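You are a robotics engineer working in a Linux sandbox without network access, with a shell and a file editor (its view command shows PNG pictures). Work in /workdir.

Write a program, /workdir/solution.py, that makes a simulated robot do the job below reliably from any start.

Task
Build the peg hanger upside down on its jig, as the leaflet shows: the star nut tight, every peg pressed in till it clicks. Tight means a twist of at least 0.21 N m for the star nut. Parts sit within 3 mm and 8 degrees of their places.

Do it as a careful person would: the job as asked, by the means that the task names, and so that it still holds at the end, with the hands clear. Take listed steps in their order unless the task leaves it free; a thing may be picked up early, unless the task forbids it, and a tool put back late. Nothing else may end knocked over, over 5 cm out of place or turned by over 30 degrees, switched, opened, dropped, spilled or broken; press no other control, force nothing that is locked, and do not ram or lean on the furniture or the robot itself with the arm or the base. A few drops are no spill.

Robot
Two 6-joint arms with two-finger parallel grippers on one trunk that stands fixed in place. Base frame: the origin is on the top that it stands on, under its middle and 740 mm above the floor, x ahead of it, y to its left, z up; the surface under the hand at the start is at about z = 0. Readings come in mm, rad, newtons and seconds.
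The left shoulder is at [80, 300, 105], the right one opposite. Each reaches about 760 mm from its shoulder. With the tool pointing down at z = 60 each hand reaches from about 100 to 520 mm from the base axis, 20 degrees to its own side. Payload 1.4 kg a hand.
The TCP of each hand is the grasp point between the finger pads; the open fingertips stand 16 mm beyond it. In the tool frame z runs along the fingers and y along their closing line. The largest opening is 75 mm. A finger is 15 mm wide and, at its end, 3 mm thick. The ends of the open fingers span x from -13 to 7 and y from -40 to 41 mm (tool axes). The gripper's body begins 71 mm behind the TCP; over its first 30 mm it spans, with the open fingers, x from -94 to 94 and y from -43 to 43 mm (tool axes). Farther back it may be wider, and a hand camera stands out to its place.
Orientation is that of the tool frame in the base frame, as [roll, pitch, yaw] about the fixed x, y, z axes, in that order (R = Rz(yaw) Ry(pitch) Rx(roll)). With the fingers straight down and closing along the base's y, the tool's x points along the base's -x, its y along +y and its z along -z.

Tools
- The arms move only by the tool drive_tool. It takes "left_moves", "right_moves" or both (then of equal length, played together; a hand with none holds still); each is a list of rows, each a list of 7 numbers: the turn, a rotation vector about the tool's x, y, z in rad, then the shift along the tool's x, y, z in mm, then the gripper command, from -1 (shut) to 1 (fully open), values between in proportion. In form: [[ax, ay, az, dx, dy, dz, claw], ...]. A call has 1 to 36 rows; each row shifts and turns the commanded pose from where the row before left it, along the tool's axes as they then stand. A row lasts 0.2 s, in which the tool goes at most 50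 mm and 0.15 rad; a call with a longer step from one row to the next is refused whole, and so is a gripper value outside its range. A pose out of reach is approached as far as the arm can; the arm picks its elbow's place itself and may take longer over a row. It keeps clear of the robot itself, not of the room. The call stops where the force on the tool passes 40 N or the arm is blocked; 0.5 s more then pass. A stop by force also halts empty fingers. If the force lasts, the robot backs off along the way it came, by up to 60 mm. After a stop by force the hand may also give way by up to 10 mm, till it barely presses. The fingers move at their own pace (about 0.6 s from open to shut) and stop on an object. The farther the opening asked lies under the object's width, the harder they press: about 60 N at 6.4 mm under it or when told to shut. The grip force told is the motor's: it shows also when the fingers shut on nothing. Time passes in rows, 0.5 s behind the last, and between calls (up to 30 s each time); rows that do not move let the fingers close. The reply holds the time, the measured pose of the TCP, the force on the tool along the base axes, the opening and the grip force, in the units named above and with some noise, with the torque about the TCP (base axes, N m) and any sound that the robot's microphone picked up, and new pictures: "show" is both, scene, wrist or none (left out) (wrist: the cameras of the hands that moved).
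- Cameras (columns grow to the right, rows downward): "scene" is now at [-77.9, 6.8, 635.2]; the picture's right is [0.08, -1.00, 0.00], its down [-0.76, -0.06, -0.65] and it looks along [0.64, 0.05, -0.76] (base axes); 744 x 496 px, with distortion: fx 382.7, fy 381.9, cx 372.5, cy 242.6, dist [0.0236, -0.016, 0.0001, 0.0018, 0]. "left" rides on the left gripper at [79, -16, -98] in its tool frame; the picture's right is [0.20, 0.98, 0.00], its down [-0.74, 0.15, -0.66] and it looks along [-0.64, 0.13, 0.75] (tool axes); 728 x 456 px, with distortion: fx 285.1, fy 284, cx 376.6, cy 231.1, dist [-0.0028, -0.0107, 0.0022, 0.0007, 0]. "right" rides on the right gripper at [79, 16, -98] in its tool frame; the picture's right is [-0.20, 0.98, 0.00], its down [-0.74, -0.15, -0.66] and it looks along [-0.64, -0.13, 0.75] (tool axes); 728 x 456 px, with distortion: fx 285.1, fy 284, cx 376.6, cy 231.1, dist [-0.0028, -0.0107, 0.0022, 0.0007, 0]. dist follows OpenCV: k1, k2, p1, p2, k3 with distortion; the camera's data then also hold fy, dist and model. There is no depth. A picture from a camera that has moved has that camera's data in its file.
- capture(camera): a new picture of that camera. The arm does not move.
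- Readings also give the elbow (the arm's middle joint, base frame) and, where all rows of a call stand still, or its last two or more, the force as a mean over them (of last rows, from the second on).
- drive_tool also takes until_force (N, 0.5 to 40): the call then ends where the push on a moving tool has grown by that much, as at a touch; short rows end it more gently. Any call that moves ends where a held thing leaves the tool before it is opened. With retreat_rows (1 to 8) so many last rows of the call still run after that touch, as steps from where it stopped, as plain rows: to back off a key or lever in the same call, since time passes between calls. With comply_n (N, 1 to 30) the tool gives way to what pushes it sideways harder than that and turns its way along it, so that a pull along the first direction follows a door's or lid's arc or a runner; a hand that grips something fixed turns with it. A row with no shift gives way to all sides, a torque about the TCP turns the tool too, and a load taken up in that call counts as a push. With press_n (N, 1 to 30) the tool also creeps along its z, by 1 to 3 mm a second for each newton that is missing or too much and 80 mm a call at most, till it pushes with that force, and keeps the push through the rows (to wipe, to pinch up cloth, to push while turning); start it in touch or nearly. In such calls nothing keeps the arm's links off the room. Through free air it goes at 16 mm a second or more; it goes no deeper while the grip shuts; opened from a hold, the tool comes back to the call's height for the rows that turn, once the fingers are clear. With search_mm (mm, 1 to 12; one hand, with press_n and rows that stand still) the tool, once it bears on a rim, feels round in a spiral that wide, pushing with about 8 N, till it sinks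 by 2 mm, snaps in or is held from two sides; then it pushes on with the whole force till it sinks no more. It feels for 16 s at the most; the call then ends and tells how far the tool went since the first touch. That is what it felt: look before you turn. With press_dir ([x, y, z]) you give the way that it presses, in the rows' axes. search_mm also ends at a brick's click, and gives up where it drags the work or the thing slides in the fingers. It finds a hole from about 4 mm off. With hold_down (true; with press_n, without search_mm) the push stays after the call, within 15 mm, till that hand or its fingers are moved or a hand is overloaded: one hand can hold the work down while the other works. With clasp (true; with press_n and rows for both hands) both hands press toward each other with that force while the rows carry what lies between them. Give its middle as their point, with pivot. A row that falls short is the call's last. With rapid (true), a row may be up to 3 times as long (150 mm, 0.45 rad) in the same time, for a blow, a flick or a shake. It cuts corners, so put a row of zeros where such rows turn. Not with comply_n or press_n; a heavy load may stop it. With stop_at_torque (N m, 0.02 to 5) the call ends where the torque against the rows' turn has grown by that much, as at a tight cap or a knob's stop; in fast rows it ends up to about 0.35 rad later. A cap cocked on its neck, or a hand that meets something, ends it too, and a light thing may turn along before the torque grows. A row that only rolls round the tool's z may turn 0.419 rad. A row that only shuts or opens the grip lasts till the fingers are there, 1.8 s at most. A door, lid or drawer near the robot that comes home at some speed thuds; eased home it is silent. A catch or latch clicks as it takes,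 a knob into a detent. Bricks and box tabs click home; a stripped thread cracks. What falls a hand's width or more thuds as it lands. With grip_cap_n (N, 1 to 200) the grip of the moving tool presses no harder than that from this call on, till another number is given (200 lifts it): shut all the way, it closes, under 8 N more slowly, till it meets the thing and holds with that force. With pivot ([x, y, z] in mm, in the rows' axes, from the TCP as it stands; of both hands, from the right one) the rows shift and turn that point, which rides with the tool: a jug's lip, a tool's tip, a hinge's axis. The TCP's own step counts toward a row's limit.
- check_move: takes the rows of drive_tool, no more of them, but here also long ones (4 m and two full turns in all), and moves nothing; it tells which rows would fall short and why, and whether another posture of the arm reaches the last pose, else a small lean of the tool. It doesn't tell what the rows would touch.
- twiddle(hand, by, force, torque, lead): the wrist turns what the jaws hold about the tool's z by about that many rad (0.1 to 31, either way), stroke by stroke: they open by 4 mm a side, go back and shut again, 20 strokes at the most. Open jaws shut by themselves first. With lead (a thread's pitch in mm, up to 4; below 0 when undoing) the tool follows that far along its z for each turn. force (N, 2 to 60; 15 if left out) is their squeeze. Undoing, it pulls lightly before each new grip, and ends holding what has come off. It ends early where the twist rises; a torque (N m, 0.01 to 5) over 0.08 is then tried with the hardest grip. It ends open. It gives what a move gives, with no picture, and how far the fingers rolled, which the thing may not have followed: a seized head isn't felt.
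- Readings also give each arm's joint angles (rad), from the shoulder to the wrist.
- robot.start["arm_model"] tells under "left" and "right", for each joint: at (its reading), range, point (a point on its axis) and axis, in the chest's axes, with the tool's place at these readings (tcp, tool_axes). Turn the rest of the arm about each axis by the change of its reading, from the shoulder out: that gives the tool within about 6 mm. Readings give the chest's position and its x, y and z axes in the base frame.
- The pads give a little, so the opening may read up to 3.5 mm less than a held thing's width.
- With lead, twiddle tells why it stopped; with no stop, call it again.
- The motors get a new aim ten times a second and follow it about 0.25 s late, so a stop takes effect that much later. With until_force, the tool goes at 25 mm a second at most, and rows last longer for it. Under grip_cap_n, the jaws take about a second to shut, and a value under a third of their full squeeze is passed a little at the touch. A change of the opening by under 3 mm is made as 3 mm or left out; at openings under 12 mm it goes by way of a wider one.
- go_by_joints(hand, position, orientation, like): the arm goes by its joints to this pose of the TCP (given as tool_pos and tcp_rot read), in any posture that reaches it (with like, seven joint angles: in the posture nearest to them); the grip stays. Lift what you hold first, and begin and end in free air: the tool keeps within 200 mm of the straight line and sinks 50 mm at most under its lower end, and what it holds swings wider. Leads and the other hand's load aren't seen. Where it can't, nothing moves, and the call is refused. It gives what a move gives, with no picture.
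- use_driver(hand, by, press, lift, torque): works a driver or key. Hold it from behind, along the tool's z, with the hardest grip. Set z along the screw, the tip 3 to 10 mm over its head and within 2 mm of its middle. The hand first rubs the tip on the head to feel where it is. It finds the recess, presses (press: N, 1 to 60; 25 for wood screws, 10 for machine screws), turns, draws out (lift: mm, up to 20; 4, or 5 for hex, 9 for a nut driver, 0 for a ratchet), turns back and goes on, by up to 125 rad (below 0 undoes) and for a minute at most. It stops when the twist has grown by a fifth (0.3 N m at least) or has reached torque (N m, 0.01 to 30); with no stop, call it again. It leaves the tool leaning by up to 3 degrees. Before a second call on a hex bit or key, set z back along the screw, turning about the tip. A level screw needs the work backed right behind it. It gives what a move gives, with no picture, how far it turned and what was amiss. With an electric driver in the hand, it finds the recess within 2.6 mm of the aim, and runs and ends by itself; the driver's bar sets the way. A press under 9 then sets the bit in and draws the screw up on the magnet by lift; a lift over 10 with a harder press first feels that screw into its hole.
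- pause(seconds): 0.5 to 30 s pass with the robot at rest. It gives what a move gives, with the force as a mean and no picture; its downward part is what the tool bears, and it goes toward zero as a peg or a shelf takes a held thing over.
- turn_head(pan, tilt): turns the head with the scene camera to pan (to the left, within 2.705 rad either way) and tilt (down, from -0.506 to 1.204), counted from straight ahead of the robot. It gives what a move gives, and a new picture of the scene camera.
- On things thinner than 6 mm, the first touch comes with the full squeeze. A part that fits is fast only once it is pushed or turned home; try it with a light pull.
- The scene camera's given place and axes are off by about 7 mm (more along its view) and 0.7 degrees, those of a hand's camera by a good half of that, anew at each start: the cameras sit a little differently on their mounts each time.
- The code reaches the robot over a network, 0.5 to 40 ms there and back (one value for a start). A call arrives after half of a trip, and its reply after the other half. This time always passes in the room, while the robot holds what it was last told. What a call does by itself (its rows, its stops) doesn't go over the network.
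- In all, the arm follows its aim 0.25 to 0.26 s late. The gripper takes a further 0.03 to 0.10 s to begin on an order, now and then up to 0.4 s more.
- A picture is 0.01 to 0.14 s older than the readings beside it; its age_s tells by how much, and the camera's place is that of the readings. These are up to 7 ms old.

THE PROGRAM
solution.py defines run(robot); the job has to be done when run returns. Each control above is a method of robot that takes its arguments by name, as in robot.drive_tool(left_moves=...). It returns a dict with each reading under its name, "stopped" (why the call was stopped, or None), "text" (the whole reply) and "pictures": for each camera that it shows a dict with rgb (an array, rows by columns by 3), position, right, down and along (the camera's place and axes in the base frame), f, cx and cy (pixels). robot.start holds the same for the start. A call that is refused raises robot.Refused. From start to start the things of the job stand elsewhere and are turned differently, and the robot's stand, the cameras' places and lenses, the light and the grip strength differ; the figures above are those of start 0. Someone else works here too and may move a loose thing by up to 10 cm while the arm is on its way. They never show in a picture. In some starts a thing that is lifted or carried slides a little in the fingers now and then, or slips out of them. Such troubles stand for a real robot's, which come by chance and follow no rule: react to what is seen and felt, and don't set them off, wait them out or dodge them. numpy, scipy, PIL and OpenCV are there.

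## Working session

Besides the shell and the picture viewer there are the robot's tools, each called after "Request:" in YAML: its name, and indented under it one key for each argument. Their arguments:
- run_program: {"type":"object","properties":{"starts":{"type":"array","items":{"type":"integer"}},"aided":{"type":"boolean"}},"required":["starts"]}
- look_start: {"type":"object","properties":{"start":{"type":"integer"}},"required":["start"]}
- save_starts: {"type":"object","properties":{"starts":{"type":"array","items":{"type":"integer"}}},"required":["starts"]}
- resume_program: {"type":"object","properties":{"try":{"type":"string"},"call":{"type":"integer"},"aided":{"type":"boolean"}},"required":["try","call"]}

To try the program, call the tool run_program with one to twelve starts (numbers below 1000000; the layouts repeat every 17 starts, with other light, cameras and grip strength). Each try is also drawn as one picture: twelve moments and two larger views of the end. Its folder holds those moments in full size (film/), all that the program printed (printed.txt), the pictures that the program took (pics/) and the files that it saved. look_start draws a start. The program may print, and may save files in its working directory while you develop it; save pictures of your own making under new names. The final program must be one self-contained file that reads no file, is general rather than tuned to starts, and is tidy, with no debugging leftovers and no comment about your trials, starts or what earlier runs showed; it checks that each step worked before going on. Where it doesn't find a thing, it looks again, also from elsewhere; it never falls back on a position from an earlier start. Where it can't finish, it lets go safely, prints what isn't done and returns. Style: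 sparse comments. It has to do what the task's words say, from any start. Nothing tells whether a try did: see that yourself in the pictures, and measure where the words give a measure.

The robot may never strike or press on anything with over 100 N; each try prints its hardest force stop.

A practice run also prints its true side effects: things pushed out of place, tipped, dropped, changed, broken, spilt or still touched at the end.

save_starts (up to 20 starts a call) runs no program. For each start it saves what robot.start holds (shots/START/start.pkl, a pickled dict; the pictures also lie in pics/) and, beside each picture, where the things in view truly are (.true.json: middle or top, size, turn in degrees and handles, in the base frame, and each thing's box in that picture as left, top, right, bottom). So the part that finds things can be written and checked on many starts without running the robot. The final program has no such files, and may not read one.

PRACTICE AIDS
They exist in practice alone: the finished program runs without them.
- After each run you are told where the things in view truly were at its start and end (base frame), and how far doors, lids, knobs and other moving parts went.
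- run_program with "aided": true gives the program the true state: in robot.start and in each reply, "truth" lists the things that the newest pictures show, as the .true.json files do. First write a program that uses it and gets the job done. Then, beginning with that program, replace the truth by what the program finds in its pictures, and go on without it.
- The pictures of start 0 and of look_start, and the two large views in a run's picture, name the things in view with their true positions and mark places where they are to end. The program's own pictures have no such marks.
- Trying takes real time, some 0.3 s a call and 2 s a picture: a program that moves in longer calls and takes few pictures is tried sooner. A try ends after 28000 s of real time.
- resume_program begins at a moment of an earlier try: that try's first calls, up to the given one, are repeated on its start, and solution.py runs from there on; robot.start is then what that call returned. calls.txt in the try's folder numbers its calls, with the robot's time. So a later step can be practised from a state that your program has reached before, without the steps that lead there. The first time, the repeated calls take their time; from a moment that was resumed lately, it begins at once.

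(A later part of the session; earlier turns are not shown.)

```bash
cd /workdir && cat src/h_main.py
```

```text
# ---------------------------------------------------------------- the nut

class Spanner:
    """A hand that turns the nut, stroke by stroke."""
    TIGHT = .6

    def __init__(self, job):
        self.job, self.nut = job, job.all('nut')[0]
        obstacles, ways = Obstacles(job.standing(self.nut)), []
        for self.arm, self.lean in itertools.product(job.arms, np.arange(10, 41, 5) * DEG):
            radial = np.arctan2(*(job.hub[:3, 3] - BASE[self.arm.hand])[1::-1])
            headings = radial + np.arange(-120, 121, 10) * DEG
            costs = np.array([self.cost(heading, obstacles) for heading in headings])
            for span in (6, 12, 18):
                for k in range(span + 1, len(costs) - 1):
                    cost = costs[k - span - 1:k + 2].max() + 60 / span + 8 * self.lean
                    ways.append((cost, self.arm, self.lean, headings[k], headings[k - span]))
        cost, self.arm, self.lean, self.first, self.last = min(ways, key=lambda way: way[0])
        if cost > HOPELESS:
            raise Trouble('no hand can turn the star nut')
        self.heading = self.start()

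    @property
    def height(self):
        return self.nut.T[2, 3] - NUT_SEAT

    def grasp(self, heading):
        return Grasp((0, 0, 12), heading, self.lean, 33)

    def place(self):
        return pose(self.job.hub[:3, 3] * [1, 1, 0] + UP * self.nut.T[2, 3])

    def tool(self, heading, rise=0.):
        return shifted(self.place() @ self.grasp(heading).T, UP * rise)

    def cost(self, heading, obstacles):
        way = approach(self.arm, self.tool(heading), self.grasp(heading), 'nut', 6, obstacles)
        return way[0] + crowding(way[1].min()) if way else HOPELESS

    def start(self):
        """The heading at which the pads lie flat on two of the nut's lobes each."""
        return self.first + 10 * DEG - (self.first - yaw_of(self.nut.T) - 20 * DEG) % (60 * DEG)

    def get_on(self):
        self.heading = self.start()
        self.job.reach_round(self.arm, self.nut, self.grasp(self.heading), self.place)

    def get_off(self):
        self.job.withdraw(self.arm, clear_above('nut'))
        self.job.look(self.arm)

    def swing(self, heading, rise=0.):
        count = int(abs(heading - self.heading) / .124) + 1
        between = np.linspace(self.heading, heading, count + 1)[1:]
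        self.heading = heading
        return self.arm.follow([inverse(self.arm.hand, self.tool(h, rise)) for h in between], 16)

    def twist(self, reply):
        return reply[self.arm.hand + '_moment'][2]

    def stroke(self, push):
        """One stroke, cut short where the twist shows that the nut is tight; tells whether it is."""
        near = self.height < 2
        self.swing(self.start())
        self.arm.settle(self.tool(self.heading), .8 if near else 1.6)
        self.arm.shut()
        if not 27 < self.arm.gap < 38:
            raise Trouble('missed the star nut')
        twist = 0.
        while self.heading > self.last + 1e-3:
            turn = -min((60 if not near else 20 if twist < .25 else 6) * DEG, self.heading - self.last)
            self.nut.T = self.nut.T @ upright(0, 0, PITCH * turn / (2 * np.pi), turn)
            twist = self.twist(self.swing(self.heading + turn, -push))
            if twist > self.TIGHT and np.mean([self.twist(self.job.link.call('pause', seconds=.5)) for _ in range(2)]) > self.TIGHT - .05:
                return True
        return False

    def ease(self):
        """Takes the twist off the wrist."""
        self.arm.play([self.arm.aim + (self.arm.reading - self.arm.aim) * k for k in (.5, 1)])
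        self.heading += apart(self.tool(self.heading), self.arm.T)[5]

    def screw(self, height):
        """Screws the nut down to a height, or till it is tight: then it stays gripped."""
        push = .8
        for number in range(45):
            if self.height < height:
                return False
            before = self.height
            if self.stroke(push):
                self.ease()
                return True
            if self.height < 2:
                self.ease()
            self.arm.open(50)
            if number % 4 == 0 or self.height < 2.5:
                self.job.look(self.arm)
                push = 3. if self.height > max(before + .5, 5) else .8
        raise Trouble('the star nut does not get tight')


# ---------------------------------------------------------------- the job

class Job(Handler):
    def __init__(self, robot):
        super().__init__(robot)
        self.calibrated, self.tight, self.squared, self.seat, self.tries = [], False, False, None, 0

    def seats(self, kind):
        """The free seats for a kind of part, each as the list of poses in which the part may sit there."""
        if kind == 'bar':
            seats = [[self.hub @ T @ upright(PIN_AT, 0, BAR_SEAT)] for T in QUARTERS]
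        elif kind in SOCKET_AT:
            seats = [[bar.T @ upright(SOCKET_AT[kind], 0, SOCKET_TOP, yaw) for yaw in (0, np.pi)] for bar in self.all('bar')]
        elif kind == 'green':
            seats = [[pose(apply(self.all('nut')[0].T, UP * NUT_TOP), self.hub[:3, :3]) @ T for T in QUARTERS]]
        else:
            z = NUT_SEAT if kind == 'nut' else DISC_SEAT
            seats = [[self.hub @ upright(0, 0, z, yaw * DEG) for yaw in range(0, 360, 20)]]
        return [seat for seat in seats if all(norm((t.T - seat[0])[:2, 3]) > 12 for t in self.all(kind, 'placed'))]

    def seat_near(self, kind, T):
        """The seat's pose that is most like T."""
        return min(itertools.chain(*self.seats(kind)), key=lambda S: norm(offset(S, T) * [1, 1, 1, 20, 20, 20]))

    def seat_ways(self, keys, part):
        seats = self.seats(part.kind)
        options = Options(keys, part.kind, seats, ENTRY[part.kind] + 9, self.standing(part))
        return [options.costs(j) for j in range(len(seats))]

    def onward_keys(self, part):
        return list(dict.fromkeys(itertools.chain(*self.seat_ways(list(itertools.product(self.arms, GRASPS[part.kind])), part))))

    def fetch(self, kind):
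        """Takes up the next part of a kind, or does what has to come before that."""
        for part in self.all(kind, 'loose'):
            if (not part.checked or self.doubled(part)) and not self.inspect(part) and part.in_stand:
                break
        for part in self.all(kind, 'lost'):
            return self.seek(part)
        parts, seats = self.all(kind, 'loose'), self.seats(kind)
        _, (part, j, arm, grasp) = plan_step(self.arms, parts, seats, self.standing(*parts))
        self.seat, self.tries = seats[j][0][:3, 3], 0
        if arm:
            return self.pick(arm, part, grasp)
        near = [t for t in self.things if t.kind in COUNT and t.state == 'loose' and norm(t.middle - part.middle) < 130]
        to_move = min(near, key=lambda t: (t.failures, norm(t.middle - part.middle)))
        to_move.failures += 2 * (to_move is not part)
        if to_move.checked or self.inspect(to_move):
            self.make_way(to_move, self.onward_keys(to_move))

    def set_aside(self, arm, anyhow=False):
        """Puts the held part down where it can be taken afresh; if need be, in a posture in which it will not stay."""
        part = arm.held
        rests = [resting_on_table(part.kind, turn(a * DEG)) for turn in (rx, ry) for a in (-50, -20, 20, 50)] if anyhow else None
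        _, _, T = self.best_rest(part, {held_key(arm): (0, None)}, self.onward_keys(part), rests)
        if T is None and not anyhow:
            return self.set_aside(arm, True)
        if T is None:
            raise Trouble(f'no place to put the {name_of(part.kind)} down')
        self.put_down(arm, T)

    def mount(self, arm):
        """Puts the held part in its seat."""
        part, self.tries = arm.held, self.tries + 1
        ways = [cheapest(ways) for ways in self.seat_ways([held_key(arm)], part) if ways]
        if not ways or self.tries > 3:
            return self.set_aside(arm)
        chosen = min(ways, key=lambda way: norm(way[2][:3, 3] - self.seat))[2]

        def place():
            return self.seat_near(part.kind, chosen)
        self.bring_over(arm, place, ENTRY[part.kind])
        if part.kind in PEG_HEIGHT:
            self.press_in(arm, self.find_mouth(arm, place))
        elif self.feel_in(arm, place()) > (ENTRY['nut'] - 3.5 if part.kind == 'nut' else 3):
            raise Trouble(f'the {name_of(part.kind)} does not go down on its seat')
        seat = place()
        self.let_go(arm, 'placed')
        if part.kind in PEG_HEIGHT:
            base = min(self.all('nut' if part.kind == 'green' else 'bar'), key=lambda t: norm(t.middle - part.middle))
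            part.T = pose(seat[:3, 3], part.T[:3, :3])
            part.base = base, inv(base.T) @ part.T
        else:
            self.confirm(arm, part, seat)
            part.level = None if part.kind == 'nut' else seat[2, 3]

    def confirm(self, arm, part, seat):
        """Sees that a part that has been let go is in its seat."""
        for swing in (0, .6, -.6):
            if swing:
                arm = self.view_of(part.middle, 170, swing)
            body = self.look(arm)[1].get(part)
            if body and body.found(25) and norm((part.T - seat)[:2, 3]) < 6 and tilt_of(part.T) < 7 * DEG:
                return
        part.state, part.fell = 'lost', True
        raise Trouble(f'the {name_of(part.kind)} did not stay in its seat')

    # -------- the pegs

    def find_mouth(self, arm, place):
        """Dabs the peg on its socket and around it till the stem lies lower than on the rim.
        On the rim it skids away from the wrist, so the nearer side comes first."""
        self.touch_beside(arm, place, 2)
        touches, nearer = [arm.reading], rz(np.arctan2(*-arm.T[1::-1, 2]))
        for step in at_level(np.vstack([(0, 0), (1, 0), (0, 0), ring(1.2, 5)[1:], (2.4, 0)]), 0) @ nearer.T:
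            self.hover(arm, shifted(place(), step), 1.5)
            self.look(arm, [.03] * 3 + [.001] * 3)
            arm.settle(self.tool_for(arm, shifted(place(), step), STEM + 2.5), .45, tip_of(arm), 4)
            found = self.dab(arm, shifted(place(), step))
            rim = np.mean(sorted(apply(arm.pose_at(reading), tip_of(arm))[2] for reading in touches)[-2:])
            if apply(arm.T, tip_of(arm))[2] < rim - .7:
                return found
            touches.append(arm.reading)
        raise Trouble(f'the {name_of(arm.held.kind)} does not find its socket')

    def press(self, arm, T, most):
        """Presses the held peg straight down, ever harder, till it clicks; tells whether it did."""
        def resting():
            return arm.as_read(inverse(arm.hand, self.tool_for(arm, T, max(self.height(arm, T), 0))))

        def push(force):
            return arm.play(arm.rows_to([resting() + force * press_lead(arm.hand, arm.q)], 20))
        clicked = False
        for force in range(5, most + 1, 3):
            reply = push(force)
            clicked = bool(re.search('heard:.*(snap|click)', reply['text']))
            if clicked:
                push(force + 2)
            if clicked or fell_short(reply):
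                break
        for _ in range(2):
            arm.play(arm.rows_to([resting()], 8))
        return clicked

    def press_in(self, arm, T):
        for most in (29, 38, 44):
            if self.press(arm, T, most):
                return
            if self.height(arm, T) > STEM - 3.5:
                break
        if self.height(arm, T) > 1.5:
            raise Trouble(f'the {name_of(arm.held.kind)} does not click in')

    # -------- the nut and the bars under it

    def turn_hanger(self, angle):
        turn = self.hub @ upright(0, 0, 0, angle) @ inv(self.hub)
        for thing in self.things:
            if thing.state == 'placed':
                thing.T = turn @ thing.T

    def crooked(self, bar):
        """How far a bar is turned from where it should lie before tightening, which drags it a little."""
        return wrap(yaw_of(bar.T) - yaw_of(self.hub), np.pi / 2) - .4 * DEG

    def askew(self, along=120.):
        """How far the points at some length along the bars are turned from the jig's rails, taken together."""
        return np.mean([wrap(np.arctan2(*apply(inv(self.jig) @ bar.T, (along, 0, 0))[1::-1]), np.pi / 2) for bar in self.all('bar')])

    def square(self, arm):
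        """Turns the whole hanger, by whatever of it the hand grips, till it lies square on the jig."""
        pads = np.outer((-.5, .5), (0, arm.gap, 0))
        for _ in range(4):
            self.look(arm)
            off, before = self.askew(), arm.T
            if abs(off) < .4 * DEG:
                break
            for _ in range(2):
                arm.track(self.hub @ upright(0, 0, 0, -off) @ inv(self.hub) @ before, .5)
            a, b = (apply(inv(self.hub) @ T, pads) for T in (before, arm.T))
            self.turn_hanger(np.cross(a, b)[:, 2].sum() / np.sum(a[:, :2] ** 2))

    def look_over(self):
        """Looks at the finished hanger, and turns it back by an outer peg if the pressing has left it askew."""
        for tries_left in (3, 2, 1, 0):
            for arm in itertools.islice(self.views_of([apply(self.hub, UP * PLATE_Z)], 240, (0, .6, -.6)), 1):
                self.look(arm)
                self.look(arm)
            keys = list(itertools.product(self.arms, GRASPS['red']))
            _, key, peg = min([(*cheapest(self.ways(keys, peg, peg.T))[:2], peg) for peg in self.all('red')], key=lambda way: way[0])
            if abs(self.askew()) < .6 * DEG or key is None or not tries_left:
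                break
            arm, grasp = key
            self.reach_round(arm, peg, grasp)
            arm.shut(15)
            self.square(arm)
            arm.open(grasp.opening)
            self.withdraw(arm, clear_above('red'))
        self.squared = True

    def straighten(self, bar):
        """Lines a bar up with the hub, between fingers that are closed to its width."""
        def place():
            return bar.T @ upright(0, 0, 0, -self.crooked(bar))
        grasps = [Grasp((x, 0, lowest_grip(lean) + 1), heading, lean, 23, abs(lean - .1) * 3)
                  for x in (85, 100) for heading in (0, np.pi) for lean in np.arange(-20, 51, 10) * DEG]
        _, key, _ = cheapest(self.ways(list(itertools.product(self.arms, grasps)), bar, place()))
        if key is None:
            return
        arm, grasp = key
        self.reach_round(arm, bar, grasp, place)
        arm.open(16)
        arm.play([arm.aim])
        for _ in range(4):
            bar.T = place()
            self.look(arm)
            if abs(self.crooked(bar)) < .45 * DEG:
                break
            goal = place() @ inv(bar.T) @ arm.T
            arm.track(goal, 0)
            arm.settle(goal, .35, tries=2)
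        arm.open(grasp.opening)
        self.withdraw(arm, clear_above('bar'))

    def tighten(self):
        spanner, hub = Spanner(self), self.all('hub')[0]
        spanner.get_on()
        tight = spanner.screw(1.2)
        if not tight:
            spanner.get_off()
            # The disc hides the hub, but the bars' holes sit on its pins.
            hub.T, hub.state = upright(*hub.T[:2, 3], 0, yaw_of(self.jig) + .8 * self.askew(0)), 'fixed'
            try:
                for bar in self.all('bar'):
                    if abs(self.crooked(bar)) > .7 * DEG:
                        self.straighten(bar)
            finally:
                hub.state = 'placed'
            spanner.get_on()
            tight = spanner.screw(-3)
        if tight:
            self.square(spanner.arm)
            spanner.ease()
        spanner.arm.open(50)
        spanner.get_off()
        self.tight = tight and spanner.height < 2.5
        if not self.tight:
            raise Trouble('the star nut is not tight down on the disc')
        spanner.nut.level = NUT_SEAT + .3

    # -------- the whole

    def get_ready(self):
        if not self.things:
            self.find_jig()
        if not self.ground:
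            self.survey()
        for arm in self.arms[::-1]:
            if arm not in self.calibrated:
                self.calibrate(arm)
                self.calibrated.append(arm)
        self.all('hub')[0].state = 'placed'

    def left_to_do(self):
        steps = []
        for kind, count in COUNT.items():
            steps += [kind] * (count - len(self.all(kind, 'placed'))) + ['tighten'] * (kind == 'nut' and not self.tight)
        return steps + ['square'] * (not self.squared)

    def advance(self):
        step, holder = self.left_to_do()[0], next((arm for arm in self.arms if arm.held), None)
        if len(self.calibrated) < len(self.arms):
            self.get_ready()
        elif holder:
            self.mount(holder)
        elif step == 'tighten':
            self.tighten()
        elif step == 'square':
            self.look_over()
        else:
            self.fetch(step)

    def back_off(self):
        """Takes a hand that is among things up into free air."""
        arm = self.busy
        if arm:
            if not arm.held:
                arm.open(min(arm.gap + 14, 50) if arm.claw < -.5 else arm.gap)
            self.withdraw(arm, 45)

    def build(self):
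        left, patience = None, 0
        while self.left_to_do():
            patience = patience - 1 if self.left_to_do() == left else 30
            left = self.left_to_do()
            if patience < 0:
                break
            try:
                self.back_off()
                self.advance()
            except Exception as trouble:
                print('Trying again:', trouble)
                patience -= 2

    def finish(self):
        for arm in self.arms * 3:
            try:
                self.back_off()
                if arm.held:
                    self.set_aside(arm)
                self.park(arm)
            except Exception as trouble:
                print('While clearing up:', trouble)
        words = dict(tighten='tightening the star nut', square='setting the hanger square on its jig')
        left = [words.get(step) or name_of(step) for step in self.left_to_do()]
        print('Not done: ' + ', '.join(left) if left else 'The peg hanger is built.')


def run(robot):
    job = Job(robot)
    job.build()
    job.finish()
```

```bash
cd /workdir && cat src/e_plan.py
```

```text
# ---------------------------------------------------------------- planning

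class Thing:
    """Something on the table. Its state is fixed, loose, lost, held or placed; level is the height at which it rests."""

    def __init__(self, kind, T, state='loose'):
        self.kind, self.shape, self.T, self.state = kind, SHAPES[kind], T, state
        self.checked = self.fell = False
        self.level, self.base = T[2, 3], None
        self.tries, self.sought, self.failures = [], [], 0

    @property
    def middle(self):
        return apply(self.T, self.shape.middle)

    @property
    def resting(self):
        return self.T if self.fell or self.level is None else upright(*self.T[:2, 3], self.level, yaw_of(self.T))

    @property
    def in_stand(self):
        return self.kind in PEG_HEIGHT and self.state in ('loose', 'lost') and not self.fell

    def dislike(self, arm, grasp):
        """A cost that grows with each earlier try to take the thing in much the same way."""
        return 5 * sum(hand == arm.hand and np.sum(R * grasp.T[:3, :3]) > 2.9 for hand, R in self.tries) ** 2


class Grasp:
    """Where the TCP lies in a part's axes, how wide the part is there, and how little that is liked."""

    def __init__(self, point, heading, lean, width, cost=0., spare=17., roll=0.):
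        R = pointing(heading, lean) @ rz(roll)
        self.T, self.width, self.lean = pose(point - R @ [-1, 0, 6], R), width, lean
        self.opening, self.cost = width + spare, cost


def lowest_grip(lean):
    """The lowest that the middle of the pads may be over a surface."""
    return 1.5 + 10 * np.cos(lean) + max(8 * np.sin(lean), -12 * np.sin(lean))


def grasps_of(kind):
    leans = np.r_[-30, -20, -10, 0:51:5] * DEG
    if kind == 'bar':
        return [Grasp((x, 0, lowest_grip(lean)), heading, lean, 16, cost + abs(lean - .1) * 3 + heading * .2)
                for x, cost in ((36, 0), (48, .3), (80, 1.5)) for heading in (0, np.pi) for lean in leans[1:]]
    if kind in ('disc', 'nut'):
        floor, width = (4.6, 26) if kind == 'disc' else (0, 33)
        return [Grasp((0, 0, floor + lowest_grip(lean)), heading, lean, width, abs(lean - .2) * 3)
                for heading in np.arange(12) * 30 * DEG for lean in leans]
    height = PEG_HEIGHT[kind]
    deep = [((0, 0, z * height), lean, cost, 17) for lean in leans for z, cost in ((.4, 0), (.56, .5))]
    shallow = [((-4, 0, z * height), lean * DEG, 3, 12) for lean, z in ((0, .66), (35, .45), (45, .45), (50, .45))]
    return [Grasp(rz(heading) @ point, heading, lean, width, cost + more + abs(lean - .3) * 3, spare)
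            for heading, width, more in zip(np.arange(4) * np.pi / 2, (16, PEG_WIDTH[kind]) * 2, (.5, 0) * 2)
            for point, lean, cost, spare in deep + shallow]


def odd_grasps_of(kind):
    """Grasps that are only good for moving a part to a better place or posture."""
    if kind == 'bar':
        return [Grasp((x, 0, lowest_grip(lean)), heading, lean, 16, 2, 13)
                for x in (0, 15, 100) for heading in (0, np.pi) for lean in np.arange(-30, 51, 15) * DEG]
    if kind == 'nut':
        return [Grasp((0, 0, 11), k * np.pi / 6, lean * DEG, 33) for k in range(12) for lean in (70, 90, 110, 135, 160)]
    return [Grasp(rz(k * np.pi / 2) @ (-4, 0, .45 * PEG_HEIGHT[kind]), k * np.pi / 2, lean * DEG, PEG_WIDTH[kind] if k % 2 else 16, 0, 14)
            for k in range(4) for lean in (65, 80, 100, 115, 130) if kind in PEG_HEIGHT]


def touches_of(kind):
    """Poses of the shut fingers with their tips just over the top of a part."""
    points = dict(bar=[(x, 0, BAR_TOP) for x in (15, 40, 90, 105)], disc=at_level(ring(31, 12), 4.6), nut=[(0, 0, NUT_TOP)])
    postures = [(lean, 0) for lean in (-20, -10, 5, 20, 35, 45)] + list(itertools.product((25, 55), (90, -90)))
    tips, touches = at_level(oblong(-6, 6, -3, 3), 7.5), []
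    for point, heading, (lean, roll) in itertools.product(points.get(kind, ()), np.arange(12) * np.pi / 6, np.radians(postures)):
        corners = tips @ (pointing(heading, lean) @ rz(roll)).T
        lowest = corners[np.argsort(corners[:, 2])[:2]].mean(0)
        touches.append(Grasp(point + UP * 2 - lowest, heading, lean, 0, abs(lean) + abs(roll), 0, roll))
    return touches


COUNT = dict(bar=4, disc=1, nut=1, yellow=4, red=4, green=1)
GRASPS = {kind: grasps_of(kind) for kind in COUNT}
ENTRY = dict(bar=PLATE_Z + PIN_HEIGHT - BAR_SEAT, disc=STUD_Z - DISC_SEAT, nut=STUD_Z - NUT_SEAT,
             **{colour: STEM for colour in PEG_HEIGHT})
HOPELESS = 1000.


def clear_above(kind):
    """How far a hand rises to be clear of a part that it has let go."""
    return 22 + PEG_HEIGHT.get(kind, 20) * .7


def approach(arm, goal, grasp, kind, rise, obstacles):
    """The cost of coming down onto a TCP pose, the last rise mm without turning, and the gaps on that way."""
    path = [inverse(arm.hand, shifted(goal, UP * z)) for z in (0, rise / 2, rise)]
    room = min(arm.room(q, grasp.opening) for q in path)
    if room < .03 or kind in PEG_HEIGHT and rise > STEM + 5 and arm.room(path[0] + 34 * press_lead(arm.hand, path[0]), 16) < .03:
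        return None
    over = arm.lifted(path[-1], goal[2, 3] + max(rise, clear_above(kind)))
    if over is None:
        return None
    both = np.vstack([hand_balls(arm.hand, grasp.opening), hand_balls(arm.hand, grasp.width)[:2 * len(FINGER_BALLS)]])
    # The fingertips are meant to come close to what the part lies on.
    both[:, 3] += np.where(both[:, 2] > 10, -3, np.where(both[:, 2] < -80, 4, 0))
    balls = np.vstack([arm_balls(arm.hand, q, both) for q in (*path, (path[-1] + over) / 2, over)])
    reach = norm(goal[:2, 3] - BASE[arm.hand][:2])
    cost = (.15 / room) ** 2 + 100 * (room < .06) + (reach / 450) ** 2 + 2 * max(abs(path[0][5]) - 1.2, 0) + abs(path[0][4])
    return cost, obstacles.gaps(balls)


def crowding(gap):
    return HOPELESS if gap < 1.5 else 8 / gap


class Options:
    """The ways in which each of some (arm, grasp) pairs can get at each of some places of a kind of part.
    A place is a list of poses that are as good as each other."""

    def __init__(self, keys, kind, places, rise, others):
        stand_ins = [Thing(kind, choices[0]) for choices in places]
        obstacles, self.ways = Obstacles(others + stand_ins), [[] for _ in places]
        for (arm, grasp), (i, choices) in itertools.product(keys, enumerate(places)):
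            for T in choices:
                way = approach(arm, T @ grasp.T, grasp, kind, rise, obstacles)
                if way:
                    cost, gaps = way
                    fixed = min(gaps[-1], *gaps[:len(others)])
                    if crowding(fixed) < HOPELESS:
                        self.ways[i].append(((arm, grasp), T, cost, fixed, gaps[len(others):-1]))

    def costs(self, i=0, present=()):
        """The cost and pose for each (arm, grasp) at place i, when the places in present are taken by parts."""
        found = {}
        for key, T, cost, fixed, gaps in self.ways[i]:
            cost += crowding(min([fixed] + [gaps[k] for k in present if k != i]))
            if cost < found.get(key, (HOPELESS,))[0]:
                found[key] = cost, T
        return found


def cheapest(ways):
    """The cost, (arm, grasp) and pose of the best of some ways."""
    return min([(cost + key[1].cost, key, T) for key, (cost, T) in ways.items()], key=lambda way: way[0], default=(HOPELESS, None, None))


def pick_rise(kind):
    return STEM + 4 if kind in PEG_HEIGHT else 6


def plan_step(arms, parts, seats, others):
    """The first move of the cheapest order that brings the parts to the seats: (part, seat's number, arm, grasp).
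    Arm and grasp are None if no single grasp will do."""
    kind = parts[0].kind
    keys = list(itertools.product(arms, GRASPS[kind]))
    picks = Options(keys, kind, [[part.T] for part in parts], pick_rise(kind), others)
    places = Options(keys, kind, seats, ENTRY[kind] + 9, others)

    @functools.cache
    def best(loose, free):
        if not loose:
            return 0, None
        moves, taken = [], set(range(len(seats))) - free
        for (i, pick), (j, place) in itertools.product([(i, picks.costs(i, loose)) for i in loose],
                                                       [(j, places.costs(j, taken)) for j in free]):
            direct = [(pick[key][0] + place[key][0] + key[1].cost + parts[i].dislike(*key), key)
                      for key in pick if key in place]
            detour = 40 + sum(min([cost for cost, _ in side.values()], default=200 + 50 * len(loose)) for side in (pick, place))
            cost, key = min(direct + [(detour + len(loose) * (.01 + 100 * parts[i].failures), (None, None))], key=lambda move: move[0])
            moves.append((cost + best(loose - {i}, free - {j})[0], (parts[i], j, *key)))
        return min(moves, key=lambda move: move[0])
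    return best(frozenset(range(len(parts))), frozenset(range(len(seats))))


def path_margin(arm, path, obstacles, on_tool):
    """The least gap along a path of joint angles, less what is wanted there: more, the farther from its ends."""
    samples = [a + (b - a) * k for a, b in zip(path, path[1:])
               for k in np.linspace(0, 1, int(np.abs(b - a).max() / 0.035) + 2)]
    rooms = [arm.room(q) for q in samples]
    if min(rooms) < min(.055, rooms[0], rooms[-1]) - .01:
        return -HOPELESS, 0
    balls = [arm_balls(arm.hand, q, on_tool) for q in samples]
    gaps = np.array([obstacles.gaps(b).min() for b in balls])
    run = np.r_[0, np.cumsum([norm(b[0, :3] - a[0, :3]) for a, b in zip(balls, balls[1:])])]
    wanted = np.minimum(24, np.minimum(gaps[0] + .15 * run, gaps[-1] + .15 * (run[-1] - run)) - 2)
    return np.min(gaps - wanted), gaps[len(gaps) // 8:-len(gaps) // 8].min(initial=99)


def paths(arm, start, goal):
    """Paths of joint angles that rise, cross over and come down: the plain ones first."""
    top, dice = max(forward(arm.hand, q)[2, 3] for q in (start, goal)), np.random.default_rng(0)
    for inward, z in [(0, 0)] + list(itertools.product((0, 70, 150), top + np.array([0, 30, 60, 100, 150, 210]))):
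        yield [start, arm.lifted(start, z, inward), arm.lifted(goal, z, inward), goal]
    for _ in range(120):
        z, aside = top + dice.uniform(0, 150), dice.normal(0, .2, (2, 6)) * [1, .5, .5, .5, 1, 2] * dice.uniform(0, 1, (2, 1))
        yield [start, arm.lifted(start + aside[0], z), arm.lifted(goal + aside[1], z), goal]


def route(arm, goal, obstacles):
    """A path of joint angles to the goal, over the things on the table, and the step in which to follow it."""
    on_tool, tried = arm.on_tool(), []
    for path in paths(arm, arm.q, goal):
        if all(q is not None for q in path):
            margin, least = path_margin(arm, path, obstacles, on_tool)
            if margin >= 0:
                return path[1:], 38.
            tried.append((margin, least, path[1:]))
    _, least, path = max(tried, key=lambda entry: entry[0], default=(0, 0, None))
    if least < 3:
        raise Trouble(f'no free way for the {arm.hand} arm')
    return path, 12.


def viewpoint(arm, target, obstacles, distance, swing=0., gap=25.):
    """Joint angles from which the hand's camera sees the target from about that far, as steeply as it can."""
    radial = np.arctan2(*(target - BASE[arm.hand])[1::-1])
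    sight = np.array([-np.sin(19 * DEG), .1 * SIDE[arm.hand], np.cos(19 * DEG)])
    options = itertools.product(np.arange(0, 61, 4), (0, 20, -20, 40, -40, 65, -65), (0, 25, 50, 90, 140, 200))
    for lean, turn, extra in sorted(options, key=lambda o: o[0] + .6 * abs(o[1]) + .35 * o[2]):
        R = pointing(radial + swing + turn * DEG, lean * DEG)
        q = inverse(arm.hand, pose(target - R @ (arm.camera_seat[:3, 3] + sight * (distance + extra)), R))
        if arm.room(q, arm.WIDEST) > 0.06 and obstacles.gaps(arm_balls(arm.hand, q, arm.on_tool())).min() > gap:
            return lean + .35 * extra + norm(target - BASE[arm.hand]) / 30, q
    return HOPELESS, None
```

```bash
cd /workdir && cat src/f_eyes.py
```

```text
# ---------------------------------------------------------------- keeping track of the table

def slack_of(T, shift, height, tilt, turn):
    """The covariance, in its own axes, of a pose that may be off by so much sideways, upward, in tilt and in yaw."""
    R = np.kron(np.eye(2), T[:3, :3].T)
    return R @ np.diag([shift, shift, height, tilt, tilt, turn]) ** 2 @ R.T


def body_of(thing):
    if thing.state == 'fixed':
        return Body(thing.shape, thing.resting)
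    if thing.state == 'placed':
        slacks = dict(hub=(.7, .05, .001, .02), bar=(.7, .2, .002, .02), disc=(.7, .3, .005, .01), nut=(.7, .5, .01, .15))
        slack = slacks.get(thing.kind, (.6, .5, .02, .05))
    else:
        slack = (6, 3, .1, .15) if thing.fell else (5, .2, .02, .2) if thing.kind in PEG_HEIGHT else (6, .15, .002, .15)
    return Body(thing.shape, thing.resting, slack_of(thing.resting, *slack))


def turned_round(thing):
    """The other poses that look much like the thing's from afar."""
    if thing.kind == 'bar' or 1 < tilt_of(thing.T) < 2:
        return [pose(thing.middle * [2, 2, 0], rz(np.pi)) @ thing.T]
    turns = dict(nut=(20, 40), disc=(), stand=()).get(thing.kind, (90,))
    return [thing.T @ upright(0, 0, 0, turn * DEG) for turn in turns]


def refitted(view, thing, poses, blockers):
    """The thing's body as fitted from each of some rough poses, the best first."""
    like, results = copy.copy(thing), []
    for like.T in poses:
        trials = [body_of(like)]
        if thing.state == 'loose' and thing.kind != 'stand':
            trials.append(body_of(like))
            centre_on_colour(view, trials[1])
        if thing.state == 'loose' and thing.kind == 'bar':
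            trials += [Body(thing.shape, trials[0].T @ upright(x, 0), trials[0].slack) for x in (-12, 12)]
        for body in trials:
            fit(view, [body], (14, 8, 4, 3), blockers, steady=True)
        results.append(max(trials, key=lambda body: body.support))
    return sorted(results, key=lambda body: -body.support)


PEG_CORE = np.array([(0, 0, 5), (4, 4, 15), (-4, 4, 15), (4, -4, 15), (-4, -4, 15), (0, 0, 30), (0, 0, 43)])


class Bench:
    """The arms, the things on the table, and the looking that keeps both known."""

    def __init__(self, robot):
        self.link, self.calibration = Link(robot), Calibration()
        self.arms = [Arm(self.link, self.calibration, hand) for hand in HANDS]
        self.things, self.holes, self.ground, self.busy = [], [], [], None

    def all(self, kind, state=None):
        return [t for t in self.things if t.kind == kind and state in (None, t.state)]

    def standing(self, *but):
        return [t for t in self.things if t.state not in ('held', 'lost') and t not in but]

    def other(self, arm):
        return self.arms[1 - self.arms.index(arm)]

    def obstacles(self, arm, *but):
        return Obstacles(self.standing(*but), self.other(arm).balls())

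    @property
    def hub(self):
        return self.all('hub')[0].T

    @property
    def jig(self):
        return self.all('jig')[0].T

    def on_table(self, point, margin=10.):
        """Whether a point lies among the places where things have stood."""
        return np.max(ConvexHull(self.ground).equations @ [point[0], point[1], 1]) < margin

    def go(self, arm, q):
        if q is None:
            raise Trouble('out of reach')
        if arm.cut_short:
            arm.sync()
        arm.follow(*route(arm, q, self.obstacles(arm)))

    def park(self, arm, outward=25):
        for turn in (0, 20, -20, 40):
            heading = SIDE[arm.hand] * (outward + turn) * DEG
            q = inverse(arm.hand, pose(BASE[arm.hand] + rz(heading) @ [240, 0, 250], pointing(heading, 30 * DEG)))
            if Obstacles(self.standing()).gaps(arm_balls(arm.hand, q, arm.on_tool())).min() > 20:
                break
        if np.abs(q - arm.q).max() > 0.15:
            self.go(arm, q)

    def take_turn(self, arm):
        self.park(self.other(arm))

    # -------- the head's camera

    def scene_view(self, picture):
        view = View(picture)
        view.expect(view.T, np.diag([10, 10, 14, .015, .015, .015]) ** 2)
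        for arm in self.arms:
            view.hide_balls(arm.balls())
        return view

    def scene_views(self):
        for pan, tilt in ((0, .87), (.5, .87), (-.5, .87), (0, 1.15), (1., .95), (-1., .95)):
            yield self.scene_view(self.link.call('turn_head', pan=pan, tilt=tilt)['pictures']['scene'])

    def hub_in(self, view, near, within, yaws):
        """The pose of the hub, as the view's camera is thought to stand, and the better pose of the camera."""
        given, best = view.T, (0, None, None)
        plates = search(view, view.colour('teal'), SHAPES['disc'], pose(UP * (PLATE_Z - 8)), near, within, 3, [0.])
        for T, yaw in itertools.product(plates, yaws):
            hub = upright(*T[:2, 3], 0, yaw)
            bodies = [Body(SHAPES[kind], hub) for kind in ('hub', 'jig')]
            up, middle = given[2, :3], apply(inv(given), hub[:3, 3])
            level = np.array([np.r_[6 * given[0, :3], 0, 0, 0], np.r_[6 * given[1, :3], 0, 0, 0], .12 * np.r_[np.cross(middle, up), up]])
            trial = copy.copy(view)
            trial.expect(given, level.T @ level + view.spread)
            score = fit(trial, bodies, (8, 4, 3) if middle[2] > 450 else (20, 12, 6, 3))
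            if score > best[0] and bodies[0].found(30) and bodies[1].support > .4:
                best = score, hub, trial.T
        return best[1:]

    def find_jig(self):
        for view in itertools.chain([self.scene_view(self.link.reply['pictures']['scene'])], self.scene_views()):
            hub, camera = self.hub_in(view, np.array([330, 0]), 420, np.arange(0, 90, 10) * DEG)
            if hub is not None:
                seen = view.T @ inv(camera) @ hub
                seen = upright(*apply(seen, UP * PLATE_Z)[:2], 0, yaw_of(seen))
                self.things = [Thing('hub', seen, 'fixed'), Thing('jig', seen, 'fixed')]
                view.T = seen @ inv(hub) @ camera
                return self.find_leaflet(view)
        raise Trouble('the hub and its jig are not to be seen')

    def find_leaflet(self, view):
        inside = [(0, y, z) for y in np.linspace(-195, 195, 7) for z in np.linspace(15, 282, 5)]
        outside = [(0, y, z) for y in np.linspace(-200, 200, 7) for z in (-20, 317)]
        outside += [(0, y, z) for y in (-230, 230) for z in np.linspace(10, 290, 6)]
        grid = np.array(list(itertools.product(np.arange(-48, 401., 16), np.arange(-400, 401., 16), [0])))
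        places, yaws = grid[norm(grid) > 140] + self.hub[:3, 3], np.arange(-85, 86, 5) * DEG
        scores = pattern_scores(view, view.colour('white'), apply(SHEET, inside), apply(SHEET, outside), places, yaws)
        for T, _ in best_places(scores, places, yaws, 50, 1, .25):
            body = Body(SHAPES['leaflet'], T, slack_of(T, 10, .3, .002, .05))
            fit(view, [body], blockers=[Body(SHAPES['jig'], self.hub)], steady=True)
            self.things = [t for t in self.things if t.kind != 'leaflet'] + [Thing('leaflet', body.T, 'fixed')]

    def overviews(self, parkings):
        """The head's views, lined up with what is known, with the arms parked at each of some headings."""
        for outward in parkings:
            for arm in self.arms:
                self.park(arm, outward)
            for view in self.scene_views():
                known = [t for t in self.standing() if t.state == 'placed' or t.checked or t.kind in ('hub', 'jig')]
                fit(view, [Body(t.shape, t.T) for t in known], (12, 6, 3))
                yield view

    def spot(self, view, kind, count, near, within, rests=(np.eye(4),)):
        """Up to count parts of a kind that the view shows and that are not known yet."""
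        shape, found, obstacles = SHAPES[kind], [], Obstacles(self.standing())
        known = [Body(t.shape, t.T) for t in self.standing()]
        taken = view.covered_by([b for b in known if b.shape.colour == shape.colour and b.shape is not SHAPES['leaflet']], 1)
        image = np.maximum(view.colour(shape.colour) * ~taken, UNSEEN * view.covered_by(known))
        for rest in rests:
            yaws = np.arange(0, 360 if kind == 'bar' or abs(rest[2, 2]) < .9 else 1, 5) * DEG
            for T in search(view, image, shape, rest, near, within, count + 4, yaws):
                guess = Thing(kind, T)
                under = np.r_[guess.middle[:2], apply(T, shape.corners)[:, 2].min() - 3, 0]
                for T in [T] + turned_round(guess) if obstacles.gaps(under[None]).min() < 4 else []:
                    body = Body(shape, T, slack_of(T, 6, .15, .002, .15))
                    if kind != 'bar':
                        centre_on_colour(view, body)
                    fit(view, [body], (8, 4, 3), known, steady=True)
                    if body.found(10):
                        found.append(body)
        kept = []
        for body in sorted(found, key=lambda b: -b.support * b.seen ** .3):
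            thing = Thing(kind, body.T)
            thing.level = 0.
            balls = moved_balls(body.T, shape.balls[shape.balls[:, 2] > 0] * [1, 1, 1, 0])
            if len(kept) < count and Obstacles([t for t in self.standing() + kept if t.kind != 'jig']).gaps(balls).min() > -1:
                kept.append(thing)
        return kept

    def find_stand(self, view):
        """The stand and its nine pegs, from the grid of the pegs' colours."""
        colours = np.max([view.colour(c) for c in PEG_HEIGHT], 0) * ~view.covered_by([body_of(t) for t in self.all('leaflet')], 3)
        places = coloured_places(view, colours, STAND_TOP + 25, 3., self.hub[:3, 3], 520)
        inside = np.vstack([hole + PEG_CORE - UP * (STAND_TOP + 25) for hole in STAND_HOLES])
        yaws = np.arange(0, 90, 2) * DEG
        if not len(places):
            return
        scores = pattern_scores(view, colours, inside, np.zeros((0, 3)), places, yaws)
        for T, _ in best_places(scores, places, yaws, 20, 1, .7):
            stand = Thing('stand', shifted(T, -UP * T[2, 3]))
            poses = [stand.T @ pose(hole) for hole in STAND_HOLES]
            axes = view.project(np.array([apply(P, np.outer(np.linspace(12, 44, 9), UP)) for P in poses]))
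            kinds = ['yellow'] * 4 + ['red'] * 4 + ['green']
            match = np.array([sample(view.colour(kind), axes).mean(1) for kind in kinds])
            if view.shows(axes).mean() > .7:
                pairs = list(zip(*linear_sum_assignment(-match)))
                self.things += [stand] + [Thing(kinds[i], poses[j]) for i, j in pairs]
                self.holes = [(STEM_RADIUS[kinds[i]], STAND_HOLES[j]) for i, j in pairs]

    def follow_stand(self, view):
        """Finds the stand again by the pegs that are left in it."""
        stand = self.all('stand')[0]
        pegs = [t for t in self.things if t.in_stand]
        free = ~view.covered_by([body_of(t) for t in self.things if t.kind == 'leaflet' or t.base], 3)
        places, turns = grid_round(stand.T[:3, 3], 141, 3, 0), np.arange(-48, 49, 3) * DEG
        yaws = yaw_of(stand.T) + turns
        scores = np.mean([pattern_scores(view, view.colour(peg.kind) * free, apply(inv(stand.T) @ peg.T, PEG_CORE), np.zeros((0, 3)),
                                         places, yaws) for peg in pegs], 0) - .4 * np.abs(turns)
        for T, _ in best_places(scores, places, yaws, 20, 1, .7):
            move = T @ inv(stand.T)
            for thing in pegs + [stand]:
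                thing.T, thing.state, thing.checked = move @ thing.T, 'loose', False
            return True
        return False

    def survey(self):
        wanted = {kind: count for kind, count in COUNT.items() if kind not in PEG_HEIGHT}
        for number, view in enumerate(self.overviews((25, 60, -10))):
            if number == 0:
                self.find_leaflet(view)
            if not self.all('stand'):
                self.find_stand(view)
            for kind, count in wanted.items():
                if len(self.all(kind)) < count:
                    self.things += self.spot(view, kind, count - len(self.all(kind)), self.hub[:3, 3], 600)
            if self.all('stand') and all(len(self.all(kind)) == count for kind, count in wanted.items()):
                break
        if not self.all('stand'):
            raise Trouble('the stand with the pegs is not to be seen')
        self.ground = [t.middle[:2] for t in self.things if t.kind not in ('bar', 'nut')] + [base[:2] for base in BASE.values()]
        for kind, count in wanted.items():
            likely = np.mean([t.middle for t in self.all(kind) or self.all('hub')], 0)
            self.things += [Thing(kind, upright(*likely[:2]), 'lost') for _ in range(count - len(self.all(kind)))]

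    # -------- the hands' cameras

    def learn(self, J, view):
        x, y, yaw = self.calibration.learn(J, offset(view.expected, view.T), view.cov)
        if self.things:
            middle = pose(self.jig[:3, 3])
            for thing in self.things:
                thing.T = middle @ upright(x, y, 0, yaw) @ inv(middle) @ thing.T

    def fit_fingers(self, arm, view):
        """Finds the camera's seat from the outline of the open fingers."""
        J, best = self.calibration.seat_slopes(arm.hand), (0, None)
        spread = self.calibration.spread(J)
        for guess in itertools.product(*[(0, -5, 5) if spread[0, 0] > 4 else (0,)] * 2, [0]):
            trial = copy.copy(view)
            trial.expect(arm.mount, spread)
            trial.T = nudged(trial.T, np.r_[guess, 0, 0, 0])
            bodies = [Body(FINGERS[side], pose((0, side * arm.gap / 2, 0))) for side in FINGERS]
            score = fit(trial, bodies, (14, 8, 4, 3))
            if score > best[0] and min(b.support for b in bodies) > .65:
                best = score, trial
        if best[1]:
            best[1].cov = np.linalg.inv(np.linalg.inv(spread) * .8 + np.linalg.inv(best[1].cov) * .2)
            self.learn(J, best[1])

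    def hand_view(self, arm, fingers=False):
        view = View(self.link.call('capture', camera=arm.hand)['pictures'][arm.hand])
        self.calibration.moved_to(arm.hand, arm.reading)
        if fingers:
            self.fit_fingers(arm, view)
        view.slopes = self.calibration.camera_slopes(arm.hand, arm.reading, arm.T @ arm.mount, self.jig[:3, 3])
        view.expect(arm.T @ arm.mount, self.calibration.spread(view.slopes))
        view.hidden = view.covered_by(arm.fingers(), 3)
        view.hidden[-45:] = True
        return view

    def calibrate(self, arm):
        """Looks at the hub from several sides."""
        self.take_turn(arm)
        arm.open(Arm.WIDEST)
        good = 0
        for swing, distance in ((0, 230), (45, 185), (-45, 185), (20, 270), (-20, 200), (0, 300)):
            _, q = viewpoint(arm, apply(self.hub, UP * PLATE_Z), self.obstacles(arm), distance, swing * DEG, 35)
            if q is None:
                continue
            self.go(arm, q)
            view = self.hand_view(arm, fingers=True)
            if not good:
                hub, camera = self.hub_in(view, self.hub[:3, 3], 70, yaw_of(self.hub) + np.array([0, -.06, .06]))
                if hub is None:
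                    continue
                view.T = self.hub @ inv(hub) @ camera
            bodies = [Body(t.shape, t.T) for t in self.things if t.kind in ('hub', 'jig')]
            fit(view, bodies, (16, 8, 4, 3) if good else (4, 3), self.blockers(view, 'hub', 'jig'))
            if bodies[0].found() and bodies[1].found():
                self.learn(view.slopes, view)
                good += 1
            if good == 3:
                break
        if not good:
            raise Trouble(f'the {arm.hand} hand does not see the hub')

    def in_view(self, view):
        near = []
        for thing in self.standing():
            X = apply(inv(view.T) @ thing.T, thing.shape.points[::25])
            if thing.kind != 'leaflet' and np.any((X[:, 2] > 15) & (norm(X) < 420) & view.shows(view.pixels(X))):
                near.append(thing)
        return near

    def blockers(self, view, *but):
        return [Body(t.shape, t.T) for t in self.in_view(view) if t.kind not in but]

    def held_body(self, arm, hold, slack):
        """The held part as a body; the slack is given in the tool's axes."""
        R = np.kron(np.eye(2), hold[:3, :3].T)
        R[5] *= .2 if arm.held.kind in PEG_HEIGHT else 1
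        body = Body(arm.held.shape, inv(arm.mount) @ hold, R @ np.diag(slack) ** 2 @ R.T, held=True)
        x, _, z = apply(hold, body.shape.points).T
        body.weight = body.weight * np.where((z < 0) & (x < 12), .25, 1)  # in the fingers' shadow
        return body

    def look(self, arm, hold_slack=None):
        """Takes a picture with the hand and brings up to date what it shows. Returns the view and each thing's body."""
        view = self.hand_view(arm)
        bodies = {thing: body_of(thing) for thing in self.in_view(view)}
        if arm.held:
            bodies[arm.held] = self.held_body(arm, arm.hold, hold_slack or [1, .5, 1, .015, .03, .015])
        for thing, body in bodies.items():
            if thing.state == 'loose' and not thing.checked:
                bodies[thing] = self.tell_apart(view, thing, [b for b in bodies.values() if b is not body])
        if not bodies:
            return view, bodies
        fit(view, list(bodies.values()), (9, 5, 3))
        good = [body for body in bodies.values() if body.found(4)]
        if good:
            fit(view, good, (3,), [body for body in bodies.values() if body not in good])
            self.learn(view.slopes, view)
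        else:
            view.T = view.expected
        follow = arm.T @ arm.mount @ inv(view.T)
        for thing, body in bodies.items():
            if body.found() and body.held:
                arm.holds_at(arm.mount @ body.T)
            elif body.found(25) and body.slack is not None:
                thing.T = follow @ body.T
            elif body.seen > 40 and body.slack is not None and not body.held:
                bodies[thing] = self.look_harder(view, thing, [b for b in bodies.values() if b is not body])
                thing.T = follow @ bodies[thing].T if bodies[thing].found() else thing.T
        for peg in self.things:
            if peg.base:
                peg.T = peg.base[0].T @ peg.base[1]
        return view, bodies

    def look_harder(self, view, thing, blockers):
        """The body of a thing that may have been nudged or turned a little."""
        turns = (-.05, .05, 0) if thing.kind == 'bar' else (-.3, .3, 0) if thing.kind in PEG_HEIGHT else (0,)
        best = refitted(view, thing, [thing.resting @ upright(0, 0, 0, turn) for turn in turns], blockers)[0]
        best.support *= best.support > .62
        return best

    def tell_apart(self, view, thing, blockers):
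        """The body of a thing in whichever of its like poses fits the view best."""
        trials = refitted(view, thing, [thing.T] + turned_round(thing), blockers)
        lead = trials[0].support - trials[-1].support
        thing.checked = trials[0].found(60) and (thing.kind in ('disc', 'nut', 'stand') or lead > 0.03)
        return trials[0]
```

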